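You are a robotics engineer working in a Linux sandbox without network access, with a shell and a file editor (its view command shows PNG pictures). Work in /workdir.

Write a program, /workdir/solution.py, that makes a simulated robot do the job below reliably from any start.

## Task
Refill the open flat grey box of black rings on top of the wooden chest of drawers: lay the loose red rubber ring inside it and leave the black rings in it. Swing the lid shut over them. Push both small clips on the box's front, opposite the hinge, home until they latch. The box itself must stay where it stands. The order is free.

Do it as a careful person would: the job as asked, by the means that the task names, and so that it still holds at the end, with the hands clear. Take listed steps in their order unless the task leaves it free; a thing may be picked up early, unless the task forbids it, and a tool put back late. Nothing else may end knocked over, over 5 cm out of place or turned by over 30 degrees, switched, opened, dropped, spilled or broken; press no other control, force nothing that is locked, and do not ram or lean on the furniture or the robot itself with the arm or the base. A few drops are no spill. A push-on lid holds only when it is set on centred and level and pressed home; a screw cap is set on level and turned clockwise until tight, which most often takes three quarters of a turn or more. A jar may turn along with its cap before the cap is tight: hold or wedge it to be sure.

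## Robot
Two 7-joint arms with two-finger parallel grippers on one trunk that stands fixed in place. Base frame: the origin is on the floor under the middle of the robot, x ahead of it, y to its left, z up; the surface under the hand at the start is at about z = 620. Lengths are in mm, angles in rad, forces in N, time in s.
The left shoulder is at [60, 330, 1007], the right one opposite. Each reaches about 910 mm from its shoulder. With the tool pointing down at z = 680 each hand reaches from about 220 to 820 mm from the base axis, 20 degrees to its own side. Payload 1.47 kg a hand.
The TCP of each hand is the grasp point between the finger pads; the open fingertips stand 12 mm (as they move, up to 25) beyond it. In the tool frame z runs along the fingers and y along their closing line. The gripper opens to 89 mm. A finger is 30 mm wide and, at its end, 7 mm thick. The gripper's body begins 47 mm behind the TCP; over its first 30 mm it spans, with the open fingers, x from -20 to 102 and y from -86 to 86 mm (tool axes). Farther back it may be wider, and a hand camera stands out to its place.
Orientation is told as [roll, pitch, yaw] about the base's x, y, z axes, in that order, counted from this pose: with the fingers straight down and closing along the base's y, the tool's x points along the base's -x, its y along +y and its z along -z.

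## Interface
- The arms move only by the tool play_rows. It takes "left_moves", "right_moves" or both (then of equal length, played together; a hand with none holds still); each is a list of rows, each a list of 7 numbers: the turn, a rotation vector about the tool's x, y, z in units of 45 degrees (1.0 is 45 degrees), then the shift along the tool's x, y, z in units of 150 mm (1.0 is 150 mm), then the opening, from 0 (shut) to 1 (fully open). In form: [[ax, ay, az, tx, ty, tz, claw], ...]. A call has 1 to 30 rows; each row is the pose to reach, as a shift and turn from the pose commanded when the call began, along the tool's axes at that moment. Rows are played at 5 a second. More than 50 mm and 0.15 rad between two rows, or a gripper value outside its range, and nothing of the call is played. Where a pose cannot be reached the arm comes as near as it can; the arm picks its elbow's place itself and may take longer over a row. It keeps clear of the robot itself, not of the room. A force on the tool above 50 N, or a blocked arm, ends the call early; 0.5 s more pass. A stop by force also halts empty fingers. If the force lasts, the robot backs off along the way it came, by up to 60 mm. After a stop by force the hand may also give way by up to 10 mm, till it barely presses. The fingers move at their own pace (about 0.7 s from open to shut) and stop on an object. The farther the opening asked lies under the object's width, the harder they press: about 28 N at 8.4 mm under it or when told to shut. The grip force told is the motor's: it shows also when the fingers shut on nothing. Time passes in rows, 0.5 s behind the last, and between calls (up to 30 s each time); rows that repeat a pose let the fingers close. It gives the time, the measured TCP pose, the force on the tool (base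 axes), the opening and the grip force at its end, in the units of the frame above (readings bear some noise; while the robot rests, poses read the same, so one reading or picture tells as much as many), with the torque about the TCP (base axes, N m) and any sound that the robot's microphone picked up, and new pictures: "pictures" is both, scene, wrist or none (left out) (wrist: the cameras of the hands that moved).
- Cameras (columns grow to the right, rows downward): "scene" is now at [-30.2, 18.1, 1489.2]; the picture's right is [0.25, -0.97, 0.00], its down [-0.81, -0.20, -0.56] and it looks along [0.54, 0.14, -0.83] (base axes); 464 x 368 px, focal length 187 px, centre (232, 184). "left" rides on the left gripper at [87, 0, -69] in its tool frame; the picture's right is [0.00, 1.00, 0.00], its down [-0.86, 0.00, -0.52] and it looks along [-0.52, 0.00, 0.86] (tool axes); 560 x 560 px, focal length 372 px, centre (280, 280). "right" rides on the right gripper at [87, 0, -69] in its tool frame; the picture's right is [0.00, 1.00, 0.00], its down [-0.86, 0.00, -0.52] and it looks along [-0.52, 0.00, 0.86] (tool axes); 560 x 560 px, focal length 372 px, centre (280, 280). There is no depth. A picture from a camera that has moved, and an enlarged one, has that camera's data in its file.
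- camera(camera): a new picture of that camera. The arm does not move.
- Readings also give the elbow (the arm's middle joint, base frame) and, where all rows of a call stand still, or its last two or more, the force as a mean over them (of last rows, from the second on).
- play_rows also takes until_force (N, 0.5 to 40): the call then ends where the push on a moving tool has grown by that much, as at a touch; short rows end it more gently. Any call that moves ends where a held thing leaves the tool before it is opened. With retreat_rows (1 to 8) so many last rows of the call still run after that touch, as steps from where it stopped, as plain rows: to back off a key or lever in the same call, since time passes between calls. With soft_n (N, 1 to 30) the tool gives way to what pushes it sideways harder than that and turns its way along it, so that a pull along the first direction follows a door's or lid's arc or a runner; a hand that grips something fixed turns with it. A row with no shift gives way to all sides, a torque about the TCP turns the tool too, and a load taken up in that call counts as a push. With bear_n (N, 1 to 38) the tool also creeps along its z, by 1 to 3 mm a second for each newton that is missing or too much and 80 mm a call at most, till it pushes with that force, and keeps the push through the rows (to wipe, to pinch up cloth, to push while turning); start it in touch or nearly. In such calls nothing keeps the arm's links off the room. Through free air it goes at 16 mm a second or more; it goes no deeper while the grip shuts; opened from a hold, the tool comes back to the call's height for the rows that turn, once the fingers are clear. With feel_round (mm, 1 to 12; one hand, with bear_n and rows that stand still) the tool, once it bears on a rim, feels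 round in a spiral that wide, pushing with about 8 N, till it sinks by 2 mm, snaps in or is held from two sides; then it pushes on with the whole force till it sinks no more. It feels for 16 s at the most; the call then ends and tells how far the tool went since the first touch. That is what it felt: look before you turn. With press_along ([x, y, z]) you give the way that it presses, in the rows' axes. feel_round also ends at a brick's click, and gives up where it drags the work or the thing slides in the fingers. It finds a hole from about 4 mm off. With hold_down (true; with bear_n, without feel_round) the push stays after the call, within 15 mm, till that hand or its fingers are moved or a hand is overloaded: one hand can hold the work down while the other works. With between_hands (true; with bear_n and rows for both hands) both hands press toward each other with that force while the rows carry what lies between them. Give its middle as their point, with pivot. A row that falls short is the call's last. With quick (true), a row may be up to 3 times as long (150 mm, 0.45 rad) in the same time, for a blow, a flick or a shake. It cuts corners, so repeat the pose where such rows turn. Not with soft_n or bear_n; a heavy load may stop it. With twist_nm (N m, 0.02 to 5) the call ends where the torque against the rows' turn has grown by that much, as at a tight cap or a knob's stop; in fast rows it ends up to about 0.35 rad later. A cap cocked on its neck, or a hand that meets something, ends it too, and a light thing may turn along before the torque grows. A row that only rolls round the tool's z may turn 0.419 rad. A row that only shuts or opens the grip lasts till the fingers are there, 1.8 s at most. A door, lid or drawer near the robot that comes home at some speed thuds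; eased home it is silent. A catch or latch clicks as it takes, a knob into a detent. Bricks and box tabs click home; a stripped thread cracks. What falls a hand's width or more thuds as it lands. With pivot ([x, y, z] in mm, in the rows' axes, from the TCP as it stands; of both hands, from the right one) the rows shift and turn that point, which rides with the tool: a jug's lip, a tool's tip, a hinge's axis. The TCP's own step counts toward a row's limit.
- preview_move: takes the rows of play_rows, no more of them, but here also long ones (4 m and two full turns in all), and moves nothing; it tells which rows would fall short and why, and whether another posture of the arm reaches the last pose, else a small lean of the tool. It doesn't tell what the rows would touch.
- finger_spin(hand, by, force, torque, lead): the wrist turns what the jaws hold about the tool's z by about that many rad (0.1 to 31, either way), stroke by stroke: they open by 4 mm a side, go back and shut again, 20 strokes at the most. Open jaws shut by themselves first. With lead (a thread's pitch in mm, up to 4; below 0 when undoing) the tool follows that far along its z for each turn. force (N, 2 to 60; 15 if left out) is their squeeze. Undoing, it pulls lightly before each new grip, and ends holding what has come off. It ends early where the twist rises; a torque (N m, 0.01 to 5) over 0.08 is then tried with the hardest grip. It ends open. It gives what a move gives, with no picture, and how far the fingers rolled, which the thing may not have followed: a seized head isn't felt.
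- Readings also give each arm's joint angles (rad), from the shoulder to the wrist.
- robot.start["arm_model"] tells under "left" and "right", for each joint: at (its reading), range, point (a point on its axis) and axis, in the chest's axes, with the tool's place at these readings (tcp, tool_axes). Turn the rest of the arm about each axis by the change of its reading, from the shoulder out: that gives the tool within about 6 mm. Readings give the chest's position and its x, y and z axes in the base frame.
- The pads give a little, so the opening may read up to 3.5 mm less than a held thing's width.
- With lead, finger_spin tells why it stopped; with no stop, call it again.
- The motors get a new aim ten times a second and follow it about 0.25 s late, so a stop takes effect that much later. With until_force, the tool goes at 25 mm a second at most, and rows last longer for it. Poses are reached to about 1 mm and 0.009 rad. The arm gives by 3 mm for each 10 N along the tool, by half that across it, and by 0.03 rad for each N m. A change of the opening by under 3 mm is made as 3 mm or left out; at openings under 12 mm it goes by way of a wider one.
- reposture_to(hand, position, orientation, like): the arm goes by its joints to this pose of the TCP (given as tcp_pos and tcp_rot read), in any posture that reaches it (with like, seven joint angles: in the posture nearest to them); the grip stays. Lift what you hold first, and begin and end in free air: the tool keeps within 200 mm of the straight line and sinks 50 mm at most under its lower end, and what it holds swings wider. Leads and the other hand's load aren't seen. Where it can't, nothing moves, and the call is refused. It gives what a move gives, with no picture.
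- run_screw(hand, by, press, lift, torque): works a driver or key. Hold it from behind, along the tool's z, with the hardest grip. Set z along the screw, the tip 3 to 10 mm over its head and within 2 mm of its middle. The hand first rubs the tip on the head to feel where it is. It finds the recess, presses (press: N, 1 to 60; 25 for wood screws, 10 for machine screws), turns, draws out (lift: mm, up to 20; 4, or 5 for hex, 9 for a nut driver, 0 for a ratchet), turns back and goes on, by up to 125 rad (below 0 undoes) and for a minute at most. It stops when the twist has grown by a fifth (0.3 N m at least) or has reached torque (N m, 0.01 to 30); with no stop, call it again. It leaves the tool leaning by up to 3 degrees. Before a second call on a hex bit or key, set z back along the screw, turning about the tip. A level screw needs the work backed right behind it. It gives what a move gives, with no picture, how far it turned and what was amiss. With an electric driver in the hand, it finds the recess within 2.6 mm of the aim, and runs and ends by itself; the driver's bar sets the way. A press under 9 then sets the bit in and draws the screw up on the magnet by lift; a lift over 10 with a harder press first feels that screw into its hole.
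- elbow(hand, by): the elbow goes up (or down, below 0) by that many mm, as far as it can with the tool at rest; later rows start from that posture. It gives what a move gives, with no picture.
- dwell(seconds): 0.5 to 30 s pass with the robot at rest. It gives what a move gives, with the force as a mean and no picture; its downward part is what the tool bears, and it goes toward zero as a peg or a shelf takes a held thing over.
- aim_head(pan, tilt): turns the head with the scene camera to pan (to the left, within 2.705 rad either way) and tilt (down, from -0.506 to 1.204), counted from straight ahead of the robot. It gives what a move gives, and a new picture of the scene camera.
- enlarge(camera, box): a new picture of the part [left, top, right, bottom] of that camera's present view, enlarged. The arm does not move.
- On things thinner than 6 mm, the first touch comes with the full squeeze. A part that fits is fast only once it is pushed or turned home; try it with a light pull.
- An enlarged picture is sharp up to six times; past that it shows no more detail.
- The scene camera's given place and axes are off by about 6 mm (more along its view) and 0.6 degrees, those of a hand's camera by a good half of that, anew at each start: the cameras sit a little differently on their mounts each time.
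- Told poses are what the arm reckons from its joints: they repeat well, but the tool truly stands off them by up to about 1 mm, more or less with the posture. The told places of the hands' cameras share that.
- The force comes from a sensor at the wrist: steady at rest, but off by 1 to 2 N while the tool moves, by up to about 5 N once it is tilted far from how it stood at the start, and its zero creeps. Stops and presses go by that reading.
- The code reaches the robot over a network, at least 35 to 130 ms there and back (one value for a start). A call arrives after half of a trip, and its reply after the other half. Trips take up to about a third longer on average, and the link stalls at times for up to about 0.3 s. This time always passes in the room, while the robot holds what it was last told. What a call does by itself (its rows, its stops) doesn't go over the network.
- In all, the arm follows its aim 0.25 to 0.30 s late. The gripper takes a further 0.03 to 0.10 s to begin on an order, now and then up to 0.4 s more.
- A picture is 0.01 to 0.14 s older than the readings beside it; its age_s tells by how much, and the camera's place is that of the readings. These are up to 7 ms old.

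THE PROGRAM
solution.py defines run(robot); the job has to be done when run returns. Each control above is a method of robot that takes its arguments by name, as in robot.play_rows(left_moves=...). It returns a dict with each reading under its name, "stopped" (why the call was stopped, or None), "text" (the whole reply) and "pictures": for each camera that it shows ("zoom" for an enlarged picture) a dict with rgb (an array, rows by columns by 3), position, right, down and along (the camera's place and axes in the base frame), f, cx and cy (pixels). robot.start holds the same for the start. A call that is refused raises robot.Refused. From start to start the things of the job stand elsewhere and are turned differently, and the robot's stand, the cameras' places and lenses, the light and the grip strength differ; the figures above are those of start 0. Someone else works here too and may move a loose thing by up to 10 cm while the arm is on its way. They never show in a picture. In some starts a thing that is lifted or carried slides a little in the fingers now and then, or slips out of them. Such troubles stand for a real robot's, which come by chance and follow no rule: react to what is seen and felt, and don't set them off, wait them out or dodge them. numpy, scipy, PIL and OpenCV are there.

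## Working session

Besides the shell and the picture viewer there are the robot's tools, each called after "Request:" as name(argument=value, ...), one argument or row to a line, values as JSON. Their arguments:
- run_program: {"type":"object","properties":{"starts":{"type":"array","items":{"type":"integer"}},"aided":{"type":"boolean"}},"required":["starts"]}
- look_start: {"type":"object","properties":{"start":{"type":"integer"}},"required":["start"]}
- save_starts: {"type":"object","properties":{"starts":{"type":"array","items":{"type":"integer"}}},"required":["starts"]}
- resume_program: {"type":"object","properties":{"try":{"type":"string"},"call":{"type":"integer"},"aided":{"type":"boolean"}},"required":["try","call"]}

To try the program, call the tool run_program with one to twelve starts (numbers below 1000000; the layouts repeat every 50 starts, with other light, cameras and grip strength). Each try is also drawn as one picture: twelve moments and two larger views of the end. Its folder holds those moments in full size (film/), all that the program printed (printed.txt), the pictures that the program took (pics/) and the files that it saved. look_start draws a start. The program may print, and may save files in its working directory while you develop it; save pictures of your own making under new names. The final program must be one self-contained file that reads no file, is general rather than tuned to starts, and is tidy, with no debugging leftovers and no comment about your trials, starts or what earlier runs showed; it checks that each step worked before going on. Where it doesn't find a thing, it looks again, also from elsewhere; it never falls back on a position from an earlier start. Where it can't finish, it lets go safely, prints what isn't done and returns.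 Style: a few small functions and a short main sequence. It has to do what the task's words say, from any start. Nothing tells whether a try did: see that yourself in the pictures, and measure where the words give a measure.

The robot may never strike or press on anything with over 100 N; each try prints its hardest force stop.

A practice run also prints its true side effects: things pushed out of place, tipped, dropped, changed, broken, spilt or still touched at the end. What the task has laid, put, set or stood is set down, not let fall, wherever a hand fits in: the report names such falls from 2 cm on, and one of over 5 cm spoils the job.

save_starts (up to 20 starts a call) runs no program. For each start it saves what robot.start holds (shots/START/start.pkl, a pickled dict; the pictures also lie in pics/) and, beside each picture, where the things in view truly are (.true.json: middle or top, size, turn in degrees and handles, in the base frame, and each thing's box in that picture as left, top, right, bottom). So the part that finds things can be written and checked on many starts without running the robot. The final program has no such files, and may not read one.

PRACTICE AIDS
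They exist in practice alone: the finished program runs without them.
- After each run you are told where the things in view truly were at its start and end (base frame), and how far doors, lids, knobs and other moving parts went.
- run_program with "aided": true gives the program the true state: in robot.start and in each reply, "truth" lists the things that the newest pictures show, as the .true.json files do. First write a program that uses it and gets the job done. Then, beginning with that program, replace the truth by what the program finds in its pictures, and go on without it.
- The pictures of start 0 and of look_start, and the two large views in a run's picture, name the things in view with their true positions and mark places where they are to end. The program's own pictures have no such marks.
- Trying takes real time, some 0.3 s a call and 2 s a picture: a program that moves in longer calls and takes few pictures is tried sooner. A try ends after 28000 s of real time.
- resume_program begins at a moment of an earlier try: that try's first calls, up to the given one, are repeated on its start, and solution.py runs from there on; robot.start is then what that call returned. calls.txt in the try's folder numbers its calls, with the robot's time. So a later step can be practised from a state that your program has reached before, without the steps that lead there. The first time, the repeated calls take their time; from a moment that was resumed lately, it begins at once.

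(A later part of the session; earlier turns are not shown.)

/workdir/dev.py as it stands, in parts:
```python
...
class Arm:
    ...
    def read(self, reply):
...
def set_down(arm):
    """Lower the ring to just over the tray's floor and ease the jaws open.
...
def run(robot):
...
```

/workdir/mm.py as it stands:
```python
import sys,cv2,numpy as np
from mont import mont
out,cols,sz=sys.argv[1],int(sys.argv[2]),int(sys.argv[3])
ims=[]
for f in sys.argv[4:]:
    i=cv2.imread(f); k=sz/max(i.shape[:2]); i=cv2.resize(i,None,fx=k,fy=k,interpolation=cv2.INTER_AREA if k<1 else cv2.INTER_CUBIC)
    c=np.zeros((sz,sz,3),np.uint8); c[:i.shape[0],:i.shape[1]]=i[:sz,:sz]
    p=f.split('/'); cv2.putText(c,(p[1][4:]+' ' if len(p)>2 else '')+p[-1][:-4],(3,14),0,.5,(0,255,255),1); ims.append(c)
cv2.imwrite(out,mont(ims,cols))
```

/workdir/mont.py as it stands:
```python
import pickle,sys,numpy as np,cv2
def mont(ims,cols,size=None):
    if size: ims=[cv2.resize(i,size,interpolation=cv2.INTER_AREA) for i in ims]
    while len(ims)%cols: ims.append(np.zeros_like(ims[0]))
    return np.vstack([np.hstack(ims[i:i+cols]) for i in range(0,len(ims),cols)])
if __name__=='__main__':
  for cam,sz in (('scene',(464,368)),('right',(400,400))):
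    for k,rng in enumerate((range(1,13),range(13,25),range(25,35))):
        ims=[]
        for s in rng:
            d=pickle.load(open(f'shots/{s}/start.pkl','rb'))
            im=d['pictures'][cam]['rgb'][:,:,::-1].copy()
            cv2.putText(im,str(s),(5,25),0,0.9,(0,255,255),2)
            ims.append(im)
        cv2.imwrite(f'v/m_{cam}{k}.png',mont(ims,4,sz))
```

Request:
resume_program(
  try="043_start250",
  call=20,
)

```text
start 250: the program ran to its end; ended at 58 s after 4 calls; force stops 0; side effects: none; picture: runs/051_start250/film.png
truly, at the start (base frame, mm): silicone seal middle [292.0, -11.0, 623.0], turned 85.0 degrees; seal box middle [682.0, 182.0, 640.0], turned -114.0 degrees; seal box lid middle [876.0, 95.0, 812.0], turned to 102.1 degrees (shut 0.0, open 110.0); seal box left clip middle [548.0, 308.0, 664.0], turned to 30.0 degrees (shut 0.0, open 80.0); seal box right clip middle [499.0, 199.0, 664.0], turned to 30.0 degrees (shut 0.0, open 80.0); cap middle [388.0, -220.0, 749.0], turned 140.0 degrees
truly, at the end (base frame, mm): silicone seal middle [672.0, 158.0, 626.0], turned 86.0 degrees; seal box middle [682.0, 182.0, 640.0], turned -114.0 degrees; seal box lid middle [876.0, 95.0, 812.0], turned to 102.1 degrees (shut 0.0, open 110.0); seal box right clip middle [499.0, 199.0, 664.0], turned to 30.0 degrees (shut 0.0, open 80.0); shaft seal middle [579.0, 152.0, 626.0], turned -117.0 degrees; shaft seal middle [739.0, 91.0, 626.0], turned -121.0 degrees; shaft seal middle [703.0, 239.0, 626.0], turned -112.0 degrees; shaft seal middle [615.0, 256.0, 626.0], turned -111.0 degrees; shaft seal middle [780.0, 211.0, 626.0], turned -119.0 degrees; top sheet stock chest drawer middle [541.0, 20.0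, 532.0], slid to 0.0 (shut 0.0, open 613.0); second sheet stock chest drawer middle [541.0, 20.0, 431.0], slid to 0.0 (shut 0.0, open 613.0); ear defenders middle [388.0, 350.0, 661.0], turned 160.0 degrees; third sheet stock chest drawer middle [541.0, 20.0, 330.0], slid to 0.0 (shut 0.0, open 613.0)
truly, parts that move: seal box lid turns from 0 (shut) to 110 (open) degrees: 102.1 at the start, 102.1 to 102.1 on the way, 102.1 at the end; seal box left clip turns from 0 (shut) to 80 (open) degrees: 30 at the start, 30 to 30 on the way, 30 at the end; seal box right clip turns from 0 (shut) to 80 (open) degrees: 30 at the start, 30 to 30 on the way, 30 at the end; top sheet stock chest drawer slides from 0 (shut) to 613 (open) mm: 0 at the start, 0 to 0 on the way, 0 at the end; second sheet stock chest drawer slides from 0 (shut) to 613 (open) mm: 0 at the start, 0 to 0 on the way, 0 at the end; third sheet stock chest drawer slides from 0 (shut) to 613 (open) mm: 0 at the start, 0 to 0 on the way, 0 at the end
```

Request:
resume_program(
  try="032_start29",
  call=20,
)

```text
start 29: the program ran to its end; ended at 58 s after 4 calls; force stops 0; side effects: none; picture: runs/052_start29/film.png
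truly, at the start (base frame, mm): silicone seal middle [565.0, -348.0, 623.0], turned -42.0 degrees; seal box middle [647.0, -97.0, 640.0], turned -121.0 degrees; seal box lid middle [847.0, -216.0, 803.0], turned to 110.0 degrees (shut 0.0, open 110.0); seal box left clip middle [528.0, 43.0, 664.0], turned to 30.0 degrees (shut 0.0, open 80.0); seal box right clip middle [467.0, -60.0, 664.0], turned to 30.0 degrees (shut 0.0, open 80.0); cap middle [450.0, -364.0, 749.0], turned 140.0 degrees
truly, at the end (base frame, mm): silicone seal middle [635.0, -123.0, 626.0], turned -35.0 degrees; seal box middle [647.0, -97.0, 640.0], turned -121.0 degrees; seal box lid middle [847.0, -216.0, 803.0], turned to 110.0 degrees (shut 0.0, open 110.0); seal box right clip middle [467.0, -60.0, 664.0], turned to 30.0 degrees (shut 0.0, open 80.0); shaft seal middle [675.0, -42.0, 626.0], turned -118.0 degrees; shaft seal middle [694.0, -193.0, 626.0], turned -128.0 degrees; shaft seal middle [542.0, -114.0, 626.0], turned -123.0 degrees; shaft seal middle [589.0, -16.0, 626.0], turned -117.0 degrees; shaft seal middle [748.0, -78.0, 626.0], turned -125.0 degrees; top sheet stock chest drawer middle [541.0, -80.0, 532.0], slid to 0.0 (shut 0.0, open 613.0); second sheet stock chest drawer middle [541.0, -80.0, 431.0], slid to 0.0 (shut 0.0, open 613.0); reagent bottle middle [450.0, -364.0, 688.0], turned 140.0 degrees; third sheet stock chest drawer middle [541.0, -80.0, 330.0], slid to 0.0 (shut 0.0, open 613.0); ear defenders middle [450.0, 205.0, 661.0], turned 160.0 degrees
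truly, parts that move: seal box lid turns from 0 (shut) to 110 (open) degrees: 110 at the start, 110 to 110 on the way, 110 at the end; seal box left clip turns from 0 (shut) to 80 (open) degrees: 30 at the start, 30 to 30 on the way, 30 at the end; seal box right clip turns from 0 (shut) to 80 (open) degrees: 30 at the start, 30 to 30 on the way, 30 at the end; top sheet stock chest drawer slides from 0 (shut) to 613 (open) mm: 0 at the start, 0 to 0 on the way, 0 at the end; second sheet stock chest drawer slides from 0 (shut) to 613 (open) mm: 0 at the start, 0 to 0 on the way, 0 at the end; third sheet stock chest drawer slides from 0 (shut) to 613 (open) mm: 0 at the start, 0 to 0 on the way, 0 at the end
```

```bash
cd /workdir && (cat dev.py h_cycle.py; cat <<'E'
def gap_set_down(arm, gap):
    set_down(arm)
    return "STOP" if "stops so far" in arm.reply["text"] else ""
SEED=3;CASES=[(8,l,t) for l in (0.55,0.4,0.2,0) for t in (0,0.6,1.2,1.6)]
E
) > solution.py
```

```text
(no output)
```

Request:
resume_program(
  try="032_start29",
  call=18,
)

```text
start 29: the program ran to its end; ended at 427 s after 202 calls; force stops 0; side effects: bank b stock is still touched; picture: runs/053_start29/film.png
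truly, at the start (base frame, mm): silicone seal middle [565.0, -348.0, 623.0], turned -42.0 degrees; seal box middle [647.0, -97.0, 640.0], turned -121.0 degrees; seal box lid middle [847.0, -216.0, 803.0], turned to 110.0 degrees (shut 0.0, open 110.0); seal box left clip middle [528.0, 43.0, 664.0], turned to 30.0 degrees (shut 0.0, open 80.0); seal box right clip middle [467.0, -60.0, 664.0], turned to 30.0 degrees (shut 0.0, open 80.0); cap middle [450.0, -364.0, 749.0], turned 140.0 degrees
truly, at the end (base frame, mm): silicone seal middle [633.0, -125.0, 671.0], turned -8.0 degrees; seal box middle [647.0, -97.0, 640.0], turned -121.0 degrees; seal box lid middle [847.0, -216.0, 803.0], turned to 110.0 degrees (shut 0.0, open 110.0); shaft seal middle [542.0, -114.0, 626.0], turned -123.0 degrees; shaft seal middle [695.0, -193.0, 626.0], turned -128.0 degrees; shaft seal middle [675.0, -42.0, 626.0], turned -118.0 degrees; shaft seal middle [589.0, -16.0, 626.0], turned -117.0 degrees; shaft seal middle [748.0, -78.0, 626.0], turned -125.0 degrees; top sheet stock chest drawer middle [541.0, -80.0, 532.0], slid to 0.0 (shut 0.0, open 613.0); second sheet stock chest drawer middle [541.0, -80.0, 431.0], slid to 0.0 (shut 0.0, open 613.0); reagent bottle middle [450.0, -364.0, 688.0], turned 140.0 degrees; third sheet stock chest drawer middle [541.0, -80.0, 330.0], slid to 0.0 (shut 0.0, open 613.0); ear defenders middle [450.0, 205.0, 661.0], turned 160.0 degrees
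truly, parts that move: seal box lid turns from 0 (shut) to 110 (open) degrees: 110 at the start, 110 to 110 on the way, 110 at the end; seal box left clip turns from 0 (shut) to 80 (open) degrees: 30 at the start, 30 to 30 on the way, 30 at the end; seal box right clip turns from 0 (shut) to 80 (open) degrees: 30 at the start, 30 to 30.2 on the way, 30.2 at the end; top sheet stock chest drawer slides from 0 (shut) to 613 (open) mm: 0 at the start, 0 to 0 on the way, 0 at the end; second sheet stock chest drawer slides from 0 (shut) to 613 (open) mm: 0 at the start, 0 to 0 on the way, 0 at the end; third sheet stock chest drawer slides from 0 (shut) to 613 (open) mm: 0 at the start, 0 to 0 on the way, 0 at the end
8 0.55 0 [3. 1.] 
8 0.55 0.6 [5. 3.] 
8 0.55 1.2 [5. 1.] 
8 0.55 1.6 [2. 3.] slipped
8 0.4 0 [2. 1.] 
8 0.4 0.6 [3. 1.] 
8 0.4 1.2 [3. 2.] 
8 0.4 1.6 [1. 1.] 
8 0.2 0 [ 0. -0.] 
8 0.2 0.6 [1. 0.] 
8 0.2 1.2 [2. 5.] slipped
8 0.2 1.6 [0. 0.] 
8 0 0 [-0.  0.] 
8 0 0.6 [1. 0.] 
8 0 1.2 [-1.  1.] 
8 0 1.6 [-0.  0.]
```

```bash
cd /workdir && cat > strip.py <<'E'
s=''.join(l for l in open('dev.py') if '# DBG' not in l).rstrip()+'\n'
open('solution.py','w').write(s)
E
python3 strip.py && wc -l solution.py && python3 -c "import ast;ast.parse(open('solution.py').read())" && (python3 -m pyflakes solution.py || true); grep -n "dbg\|log(\|open(" solution.py; tail -28 solution.py; awk 'length>120' solution.py | wc -l
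```

```text
674 solution.py
125:    red, green, blue = np.log(smooth + 8).transpose(2, 0, 1)
    pose = arm.hanging(tip, arm.outward(tip))
    try:
        arm.reposture(*pose, WRIST_DOWN)
    except arm.robot.Refused:
        arm.travel(*pose)


def run(robot):
    left, right = Arm(robot, "left"), Arm(robot, "right")
    pictures = [robot.start["pictures"][name] for name in ("right", "left", "scene")]
    glimpses = [spot_ring(picture, least) for least in (0.6, 0.3) for picture in pictures]
    hints = [ring for ring in glimpses if ring is not None and apart(ring, right.shoulder) < 780]
    to_do = ["lay the ring in the box", "shut the lid", *(f"latch the {name} clip" for name in CLIPS)]
    try:
        park(left)
        park(right)
        box = refill(right, spot_box(pictures), hints)
        to_do.pop(0)
        box = shut_lid(right, box)
        to_do.pop(0)
        left.grip(0.0)
        for v in CLIPS.values():
            box = latch(left, right, box, v)
            to_do.pop(0)
    except (Failed, robot.Refused) as trouble:
        print(f"Stopped: {trouble}. Not done: {', '.join(to_do)}.")
    park(right)
    park(left)
0
python3.13: No module named pyflakes
```

Request:
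run_program(
  starts=[250,300,129,171],
)

```text
start 250: the program ran to its end; ended at 183 s after 87 calls; force stops 0; side effects: none; picture: runs/054_start250/film.png
truly, at the start (base frame, mm): silicone seal middle [292.0, -11.0, 623.0], turned 85.0 degrees; seal box middle [682.0, 182.0, 640.0], turned -114.0 degrees; seal box lid middle [876.0, 95.0, 812.0], turned to 102.1 degrees (shut 0.0, open 110.0); seal box left clip middle [548.0, 308.0, 664.0], turned to 30.0 degrees (shut 0.0, open 80.0); seal box right clip middle [499.0, 199.0, 664.0], turned to 30.0 degrees (shut 0.0, open 80.0); cap middle [388.0, -220.0, 749.0], turned 140.0 degrees
truly, at the end (base frame, mm): silicone seal middle [677.0, 158.0, 626.0], turned 84.0 degrees; seal box middle [683.0, 183.0, 640.0], turned -114.0 degrees; seal box lid middle [683.0, 183.0, 681.0], turned to -0.0 degrees (shut 0.0, open 110.0); seal box left clip middle [561.0, 304.0, 668.0], turned to 0.0 degrees (shut 0.0, open 80.0); seal box right clip middle [512.0, 195.0, 668.0], turned to 0.0 degrees (shut 0.0, open 80.0); cap middle [328.0, -350.0, 749.0], turned 90.0 degrees; cap middle [388.0, -220.0, 749.0], turned 140.0 degrees; sample bottle middle [328.0, -350.0, 688.0], turned 90.0 degrees; ear defenders middle [388.0, 350.0, 661.0], turned 160.0 degrees
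truly, parts that move: seal box lid turns from 0 (shut) to 110 (open) degrees: 102.1 at the start, -0 to 102.1 on the way, -0 at the end; seal box left clip turns from 0 (shut) to 80 (open) degrees: 30 at the start, -0 to 30.1 on the way, 0 at the end; seal box right clip turns from 0 (shut) to 80 (open) degrees: 30 at the start, 0 to 30 on the way, 0 at the end; top sheet stock chest drawer slides from 0 (shut) to 613 (open) mm: 0 at the start, 0 to 0 on the way, 0 at the end; second sheet stock chest drawer slides from 0 (shut) to 613 (open) mm: 0 at the start, 0 to 0 on the way, 0 at the end; third sheet stock chest drawer slides from 0 (shut) to 613 (open) mm: 0 at the start, 0 to 0 on the way, 0 at the end; battery charger switch turns from 0 (shut) to 90 (open) degrees: 0 at the start, 0 to 0 on the way, 0 at the end; counting scale pan slides from -3 (shut) to 14 (open) mm: 0 at the start, 0 to 0 on the way, 0 at the end

start 300: the program ran to its end; ended at 184 s after 86 calls; force stops 0; side effects: none; picture: runs/054_start300/film.png
truly, at the start (base frame, mm): silicone seal middle [292.0, -11.0, 623.0], turned 85.0 degrees; seal box middle [682.0, 182.0, 640.0], turned -114.0 degrees; seal box lid middle [876.0, 95.0, 812.0], turned to 102.1 degrees (shut 0.0, open 110.0); seal box left clip middle [548.0, 308.0, 664.0], turned to 30.0 degrees (shut 0.0, open 80.0); seal box right clip middle [499.0, 199.0, 664.0], turned to 30.0 degrees (shut 0.0, open 80.0); cap middle [388.0, -220.0, 749.0], turned 140.0 degrees
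truly, at the end (base frame, mm): silicone seal middle [677.0, 156.0, 626.0], turned 80.0 degrees; seal box middle [682.0, 183.0, 640.0], turned -114.0 degrees; seal box lid middle [682.0, 183.0, 681.0], turned to -0.0 degrees (shut 0.0, open 110.0); seal box left clip middle [561.0, 304.0, 668.0], turned to 0.0 degrees (shut 0.0, open 80.0); seal box right clip middle [511.0, 195.0, 668.0], turned to 0.0 degrees (shut 0.0, open 80.0); cap middle [328.0, -350.0, 749.0], turned 90.0 degrees; cap middle [388.0, -220.0, 749.0], turned 140.0 degrees; sample bottle middle [328.0, -350.0, 688.0], turned 90.0 degrees; ear defenders middle [388.0, 350.0, 661.0], turned 160.0 degrees
truly, parts that move: seal box lid turns from 0 (shut) to 110 (open) degrees: 102.1 at the start, -0 to 102.1 on the way, -0 at the end; seal box left clip turns from 0 (shut) to 80 (open) degrees: 30 at the start, -0 to 30.1 on the way, 0 at the end; seal box right clip turns from 0 (shut) to 80 (open) degrees: 30 at the start, 0 to 30.1 on the way, 0 at the end; top sheet stock chest drawer slides from 0 (shut) to 613 (open) mm: 0 at the start, 0 to 0 on the way, 0 at the end; second sheet stock chest drawer slides from 0 (shut) to 613 (open) mm: 0 at the start, 0 to 0 on the way, 0 at the end; third sheet stock chest drawer slides from 0 (shut) to 613 (open) mm: 0 at the start, 0 to 0 on the way, 0 at the end; counting scale pan slides from -3 (shut) to 14 (open) mm: 0 at the start, 0 to 0 on the way, 0 at the end; bearing packer lid turns from 0 (shut) to 100 (open) degrees: -0 at the start, -0 to -0 on the way, -0 at the end

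start 129: the program ran to its end; ended at 183 s after 84 calls; force stops 0; side effects: none; picture: runs/054_start129/film.png
truly, at the start (base frame, mm): silicone seal middle [565.0, -348.0, 623.0], turned -42.0 degrees; seal box middle [647.0, -97.0, 640.0], turned -121.0 degrees; seal box lid middle [847.0, -216.0, 803.0], turned to 110.0 degrees (shut 0.0, open 110.0); seal box left clip middle [528.0, 43.0, 664.0], turned to 30.0 degrees (shut 0.0, open 80.0); seal box right clip middle [467.0, -60.0, 664.0], turned to 30.0 degrees (shut 0.0, open 80.0)
truly, at the end (base frame, mm): silicone seal middle [633.0, -123.0, 626.0], turned -38.0 degrees; seal box middle [647.0, -96.0, 640.0], turned -121.0 degrees; seal box lid middle [647.0, -96.0, 681.0], turned to -0.0 degrees (shut 0.0, open 110.0); seal box left clip middle [540.0, 38.0, 668.0], turned to 0.0 degrees (shut 0.0, open 80.0); seal box right clip middle [479.0, -65.0, 668.0], turned to 0.0 degrees (shut 0.0, open 80.0); cap middle [450.0, -364.0, 749.0], turned 140.0 degrees; cap middle [390.0, -494.0, 749.0], turned 90.0 degrees; reagent bottle middle [450.0, -364.0, 688.0], turned 140.0 degrees; sample bottle middle [390.0, -494.0, 688.0], turned 90.0 degrees
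truly, parts that move: seal box lid turns from 0 (shut) to 110 (open) degrees: 110 at the start, -0 to 110 on the way, -0 at the end; seal box left clip turns from 0 (shut) to 80 (open) degrees: 30 at the start, -0 to 30.1 on the way, 0 at the end; seal box right clip turns from 0 (shut) to 80 (open) degrees: 30 at the start, -0 to 30.1 on the way, 0 at the end; top sheet stock chest drawer slides from 0 (shut) to 613 (open) mm: 0 at the start, 0 to 0 on the way, 0 at the end; second sheet stock chest drawer slides from 0 (shut) to 613 (open) mm: 0 at the start, 0 to 0 on the way, 0 at the end; third sheet stock chest drawer slides from 0 (shut) to 613 (open) mm: 0 at the start, 0 to 0 on the way, 0 at the end; counting scale pan slides from -3 (shut) to 14 (open) mm: 0 at the start, 0 to 0 on the way, 0 at the end

start 171: the program ran to its end; ended at 181 s after 86 calls; force stops 0; side effects: none; picture: runs/054_start171/film.png
truly, at the start (base frame, mm): silicone seal middle [593.0, -198.0, 623.0], turned -57.0 degrees; seal box middle [647.0, 79.0, 640.0], turned -121.0 degrees; seal box lid middle [847.0, -40.0, 803.0], turned to 110.0 degrees (shut 0.0, open 110.0); seal box left clip middle [528.0, 219.0, 664.0], turned to 30.0 degrees (shut 0.0, open 80.0); seal box right clip middle [467.0, 116.0, 664.0], turned to 30.0 degrees (shut 0.0, open 80.0); cap middle [450.0, -188.0, 749.0], turned 140.0 degrees; cap middle [390.0, -318.0, 749.0], turned 90.0 degrees
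truly, at the end (base frame, mm): silicone seal middle [632.0, 54.0, 626.0], turned -59.0 degrees; seal box middle [647.0, 80.0, 640.0], turned -121.0 degrees; seal box lid middle [647.0, 80.0, 681.0], turned to -0.0 degrees (shut 0.0, open 110.0); seal box left clip middle [540.0, 214.0, 668.0], turned to 0.0 degrees (shut 0.0, open 80.0); seal box right clip middle [478.0, 111.0, 668.0], turned to 0.0 degrees (shut 0.0, open 80.0); cap middle [390.0, -318.0, 749.0], turned 90.0 degrees; cap middle [450.0, -188.0, 749.0], turned 140.0 degrees; sample bottle middle [390.0, -318.0, 688.0], turned 90.0 degrees; ear defenders middle [450.0, 382.0, 661.0], turned 160.0 degrees
truly, parts that move: seal box lid turns from 0 (shut) to 110 (open) degrees: 110 at the start, -0 to 110 on the way, -0 at the end; seal box left clip turns from 0 (shut) to 80 (open) degrees: 30 at the start, -0 to 30.1 on the way, 0 at the end; seal box right clip turns from 0 (shut) to 80 (open) degrees: 30 at the start, -0 to 30.1 on the way, 0 at the end; top sheet stock chest drawer slides from 0 (shut) to 613 (open) mm: 0 at the start, 0 to 0 on the way, 0 at the end; second sheet stock chest drawer slides from 0 (shut) to 613 (open) mm: 0 at the start, 0 to 0 on the way, 0 at the end; third sheet stock chest drawer slides from 0 (shut) to 613 (open) mm: 0 at the start, 0 to 0 on the way, 0 at the end
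```

Request:
run_program(
  starts=[35,36,37,38,39],
)

```text
start 35: the program ran to its end; ended at 176 s after 84 calls; force stops 0; side effects: none; picture: runs/055_start35/film.png
truly, at the start (base frame, mm): silicone seal middle [471.0, -310.0, 623.0], turned 65.0 degrees; seal box middle [557.0, 0.0, 640.0], turned -120.0 degrees; seal box lid middle [759.0, -116.0, 803.0], turned to 110.0 degrees (shut 0.0, open 110.0); seal box left clip middle [437.0, 139.0, 664.0], turned to 30.0 degrees (shut 0.0, open 80.0); seal box right clip middle [377.0, 35.0, 664.0], turned to 30.0 degrees (shut 0.0, open 80.0); cap middle [357.0, -270.0, 749.0], turned 140.0 degrees; cap middle [297.0, -400.0, 749.0], turned 90.0 degrees
truly, at the end (base frame, mm): silicone seal middle [541.0, -27.0, 626.0], turned 57.0 degrees; seal box middle [557.0, 2.0, 640.0], turned -120.0 degrees; seal box lid middle [557.0, 2.0, 681.0], turned to -0.0 degrees (shut 0.0, open 110.0); seal box left clip middle [449.0, 134.0, 668.0], turned to 0.0 degrees (shut 0.0, open 80.0); seal box right clip middle [388.0, 30.0, 668.0], turned to 0.0 degrees (shut 0.0, open 80.0); cap middle [297.0, -400.0, 749.0], turned 90.0 degrees; cap middle [357.0, -270.0, 749.0], turned 140.0 degrees; sample bottle middle [297.0, -400.0, 688.0], turned 90.0 degrees; ear defenders middle [357.0, 300.0, 661.0], turned 160.0 degrees; reagent bottle middle [357.0, -270.0, 688.0], turned 140.0 degrees
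truly, parts that move: seal box lid turns from 0 (shut) to 110 (open) degrees: 110 at the start, -0 to 110 on the way, -0 at the end; seal box left clip turns from 0 (shut) to 80 (open) degrees: 30 at the start, 0 to 30.1 on the way, 0 at the end; seal box right clip turns from 0 (shut) to 80 (open) degrees: 30 at the start, -0 to 30.1 on the way, 0 at the end; top sheet stock chest drawer slides from 0 (shut) to 613 (open) mm: 0 at the start, 0 to 0 on the way, 0 at the end; second sheet stock chest drawer slides from 0 (shut) to 613 (open) mm: 0 at the start, 0 to 0 on the way, 0 at the end; third sheet stock chest drawer slides from 0 (shut) to 613 (open) mm: 0 at the start, 0 to 0 on the way, 0 at the end; battery charger switch turns from 0 (shut) to 90 (open) degrees: 0 at the start, 0 to 0 on the way, 0 at the end; counting scale pan slides from -3 (shut) to 14 (open) mm: 0 at the start, 0 to 0 on the way, 0 at the end

start 36: the program ran to its end; ended at 186 s after 84 calls; force stops 0; side effects: none; picture: runs/055_start36/film.png
truly, at the start (base frame, mm): silicone seal middle [387.0, -146.0, 623.0], turned -179.0 degrees; seal box middle [647.0, -40.0, 640.0], turned -121.0 degrees; seal box lid middle [847.0, -159.0, 803.0], turned to 110.0 degrees (shut 0.0, open 110.0); seal box left clip middle [528.0, 100.0, 664.0], turned to 30.0 degrees (shut 0.0, open 80.0); seal box right clip middle [467.0, -3.0, 664.0], turned to 30.0 degrees (shut 0.0, open 80.0); cap middle [450.0, -307.0, 749.0], turned 140.0 degrees
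truly, at the end (base frame, mm): silicone seal middle [632.0, -67.0, 626.0], turned 179.0 degrees; seal box middle [647.0, -39.0, 640.0], turned -121.0 degrees; seal box lid middle [647.0, -39.0, 681.0], turned to -0.0 degrees (shut 0.0, open 110.0); seal box left clip middle [540.0, 94.0, 668.0], turned to 0.0 degrees (shut 0.0, open 80.0); seal box right clip middle [478.0, -9.0, 668.0], turned to 0.0 degrees (shut 0.0, open 80.0); cap middle [390.0, -437.0, 749.0], turned 90.0 degrees; cap middle [450.0, -307.0, 749.0], turned 140.0 degrees; sample bottle middle [390.0, -437.0, 688.0], turned 90.0 degrees; reagent bottle middle [450.0, -307.0, 688.0], turned 140.0 degrees
truly, parts that move: seal box lid turns from 0 (shut) to 110 (open) degrees: 110 at the start, -0 to 110 on the way, -0 at the end; seal box left clip turns from 0 (shut) to 80 (open) degrees: 30 at the start, -0 to 30.1 on the way, 0 at the end; seal box right clip turns from 0 (shut) to 80 (open) degrees: 30 at the start, -0 to 30.1 on the way, 0 at the end; top sheet stock chest drawer slides from 0 (shut) to 613 (open) mm: 0 at the start, 0 to 0 on the way, 0 at the end; second sheet stock chest drawer slides from 0 (shut) to 613 (open) mm: 0 at the start, 0 to 0 on the way, 0 at the end; third sheet stock chest drawer slides from 0 (shut) to 613 (open) mm: 0 at the start, 0 to 0 on the way, 0 at the end; counting scale pan slides from -3 (shut) to 14 (open) mm: 0 at the start, 0 to 0 on the way, 0 at the end

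start 37: the program ran to its end; ended at 185 s after 87 calls; force stops 0; side effects: none; picture: runs/055_start37/film.png
truly, at the start (base frame, mm): silicone seal middle [321.0, -77.0, 623.0], turned -93.0 degrees; seal box middle [577.0, -50.0, 640.0], turned -120.0 degrees; seal box lid middle [779.0, -166.0, 803.0], turned to 110.0 degrees (shut 0.0, open 110.0); seal box left clip middle [457.0, 89.0, 664.0], turned to 30.0 degrees (shut 0.0, open 80.0); seal box right clip middle [397.0, -15.0, 664.0], turned to 30.0 degrees (shut 0.0, open 80.0); cap middle [377.0, -320.0, 749.0], turned 140.0 degrees
truly, at the end (base frame, mm): silicone seal middle [563.0, -76.0, 626.0], turned -99.0 degrees; seal box middle [577.0, -48.0, 640.0], turned -120.0 degrees; seal box lid middle [577.0, -48.0, 681.0], turned to -0.0 degrees (shut 0.0, open 110.0); seal box left clip middle [469.0, 84.0, 668.0], turned to 0.0 degrees (shut 0.0, open 80.0); seal box right clip middle [409.0, -19.0, 668.0], turned to 0.0 degrees (shut 0.0, open 80.0); cap middle [317.0, -450.0, 749.0], turned 90.0 degrees; cap middle [377.0, -320.0, 749.0], turned 140.0 degrees; sample bottle middle [317.0, -450.0, 688.0], turned 90.0 degrees; reagent bottle middle [377.0, -320.0, 688.0], turned 140.0 degrees
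truly, parts that move: seal box lid turns from 0 (shut) to 110 (open) degrees: 110 at the start, -0 to 110 on the way, -0 at the end; seal box left clip turns from 0 (shut) to 80 (open) degrees: 30 at the start, -0 to 30.1 on the way, 0 at the end; seal box right clip turns from 0 (shut) to 80 (open) degrees: 30 at the start, -0 to 30.1 on the way, 0 at the end; top sheet stock chest drawer slides from 0 (shut) to 613 (open) mm: 0 at the start, 0 to 0 on the way, 0 at the end; second sheet stock chest drawer slides from 0 (shut) to 613 (open) mm: 0 at the start, 0 to 0 on the way, 0 at the end; third sheet stock chest drawer slides from 0 (shut) to 613 (open) mm: 0 at the start, 0 to 0 on the way, 0 at the end; counting scale pan slides from -3 (shut) to 14 (open) mm: 0 at the start, 0 to 0 on the way, 0 at the end

start 38: the program ran to its end; ended at 180 s after 83 calls; force stops 0; side effects: none; picture: runs/055_start38/film.png
truly, at the start (base frame, mm): silicone seal middle [641.0, -341.0, 623.0], turned -13.0 degrees; seal box middle [697.0, -93.0, 640.0], turned -121.0 degrees; seal box lid middle [897.0, -212.0, 803.0], turned to 110.0 degrees (shut 0.0, open 110.0); seal box left clip middle [578.0, 47.0, 664.0], turned to 30.0 degrees (shut 0.0, open 80.0); seal box right clip middle [517.0, -56.0, 664.0], turned to 30.0 degrees (shut 0.0, open 80.0)
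truly, at the end (base frame, mm): silicone seal middle [680.0, -118.0, 626.0], turned -18.0 degrees; seal box middle [697.0, -92.0, 640.0], turned -121.0 degrees; seal box lid middle [697.0, -92.0, 681.0], turned to -0.0 degrees (shut 0.0, open 110.0); seal box left clip middle [590.0, 41.0, 668.0], turned to 0.0 degrees (shut 0.0, open 80.0); seal box right clip middle [528.0, -62.0, 668.0], turned to 0.0 degrees (shut 0.0, open 80.0); cap middle [440.0, -490.0, 749.0], turned 90.0 degrees; cap middle [500.0, -360.0, 749.0], turned 140.0 degrees; sample bottle middle [440.0, -490.0, 688.0], turned 90.0 degrees; reagent bottle middle [500.0, -360.0, 688.0], turned 140.0 degrees
truly, parts that move: seal box lid turns from 0 (shut) to 110 (open) degrees: 110 at the start, -0 to 110 on the way, -0 at the end; seal box left clip turns from 0 (shut) to 80 (open) degrees: 30 at the start, -0 to 30.1 on the way, 0 at the end; seal box right clip turns from 0 (shut) to 80 (open) degrees: 30 at the start, -0 to 30.1 on the way, 0 at the end; top sheet stock chest drawer slides from 0 (shut) to 613 (open) mm: 0 at the start, 0 to 0 on the way, 0 at the end; second sheet stock chest drawer slides from 0 (shut) to 613 (open) mm: 0 at the start, 0 to 0 on the way, 0 at the end; third sheet stock chest drawer slides from 0 (shut) to 613 (open) mm: 0 at the start, 0 to 0 on the way, 0 at the end; counting scale pan slides from -3 (shut) to 14 (open) mm: 0 at the start, 0 to 0 on the way, 0 at the end

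start 39: the program ran to its end; ended at 183 s after 86 calls; force stops 0; side effects: none; picture: runs/055_start39/film.png
truly, at the start (base frame, mm): silicone seal middle [294.0, -34.0, 623.0], turned 132.0 degrees; seal box middle [569.0, 50.0, 640.0], turned -120.0 degrees; seal box lid middle [771.0, -66.0, 803.0], turned to 110.0 degrees (shut 0.0, open 110.0); seal box left clip middle [449.0, 189.0, 664.0], turned to 30.0 degrees (shut 0.0, open 80.0); seal box right clip middle [389.0, 85.0, 664.0], turned to 30.0 degrees (shut 0.0, open 80.0); cap middle [369.0, -220.0, 749.0], turned 140.0 degrees; cap middle [309.0, -350.0, 749.0], turned 90.0 degrees
truly, at the end (base frame, mm): silicone seal middle [553.0, 23.0, 626.0], turned 137.0 degrees; seal box middle [569.0, 51.0, 640.0], turned -120.0 degrees; seal box lid middle [569.0, 51.0, 681.0], turned to -0.0 degrees (shut 0.0, open 110.0); seal box left clip middle [460.0, 183.0, 668.0], turned to 0.0 degrees (shut 0.0, open 80.0); seal box right clip middle [400.0, 79.0, 668.0], turned to 0.0 degrees (shut 0.0, open 80.0); cap middle [309.0, -350.0, 749.0], turned 90.0 degrees; cap middle [369.0, -220.0, 749.0], turned 140.0 degrees; sample bottle middle [309.0, -350.0, 688.0], turned 90.0 degrees; ear defenders middle [369.0, 350.0, 661.0], turned 160.0 degrees
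truly, parts that move: seal box lid turns from 0 (shut) to 110 (open) degrees: 110 at the start, -0 to 110 on the way, -0 at the end; seal box left clip turns from 0 (shut) to 80 (open) degrees: 30 at the start, -0 to 30.1 on the way, 0 at the end; seal box right clip turns from 0 (shut) to 80 (open) degrees: 30 at the start, -0 to 30.1 on the way, 0 at the end; top sheet stock chest drawer slides from 0 (shut) to 613 (open) mm: 0 at the start, 0 to 0 on the way, 0 at the end; second sheet stock chest drawer slides from 0 (shut) to 613 (open) mm: 0 at the start, 0 to 0 on the way, 0 at the end; third sheet stock chest drawer slides from 0 (shut) to 613 (open) mm: 0 at the start, 0 to 0 on the way, 0 at the end
```

```bash
cd /workdir && for s in 35 36 37 38 39; do echo $s $(ls runs/055_start$s/pics | grep "_right.png" | tr '\n' ' ' | sed 's/_right.png//g'); cat runs/055_start$s/printed.txt; done; cat > pick.py <<'E'
import sys,glob,subprocess
fs=[]
ds=sys.argv[1:]
for k in (-5,-1):
    for d in ds: fs.append(sorted(glob.glob(d+'/pics/*_right.png'))[k])
subprocess.run(['python3','mm.py','/tmp/a.png',str(len(ds)),'370']+fs)
E
python3 pick.py runs/055_start3{5,6,7,8,9}
```

```text
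35 000 005 008 012 015 033 036 051 079 104
36 000 005 008 012 015 033 036 051 079 104
37 000 005 008 013 016 034 037 052 082 106
38 000 005 008 011 014 032 035 050 077 102
39 000 005 008 012 015 033 036 051 079 106
```

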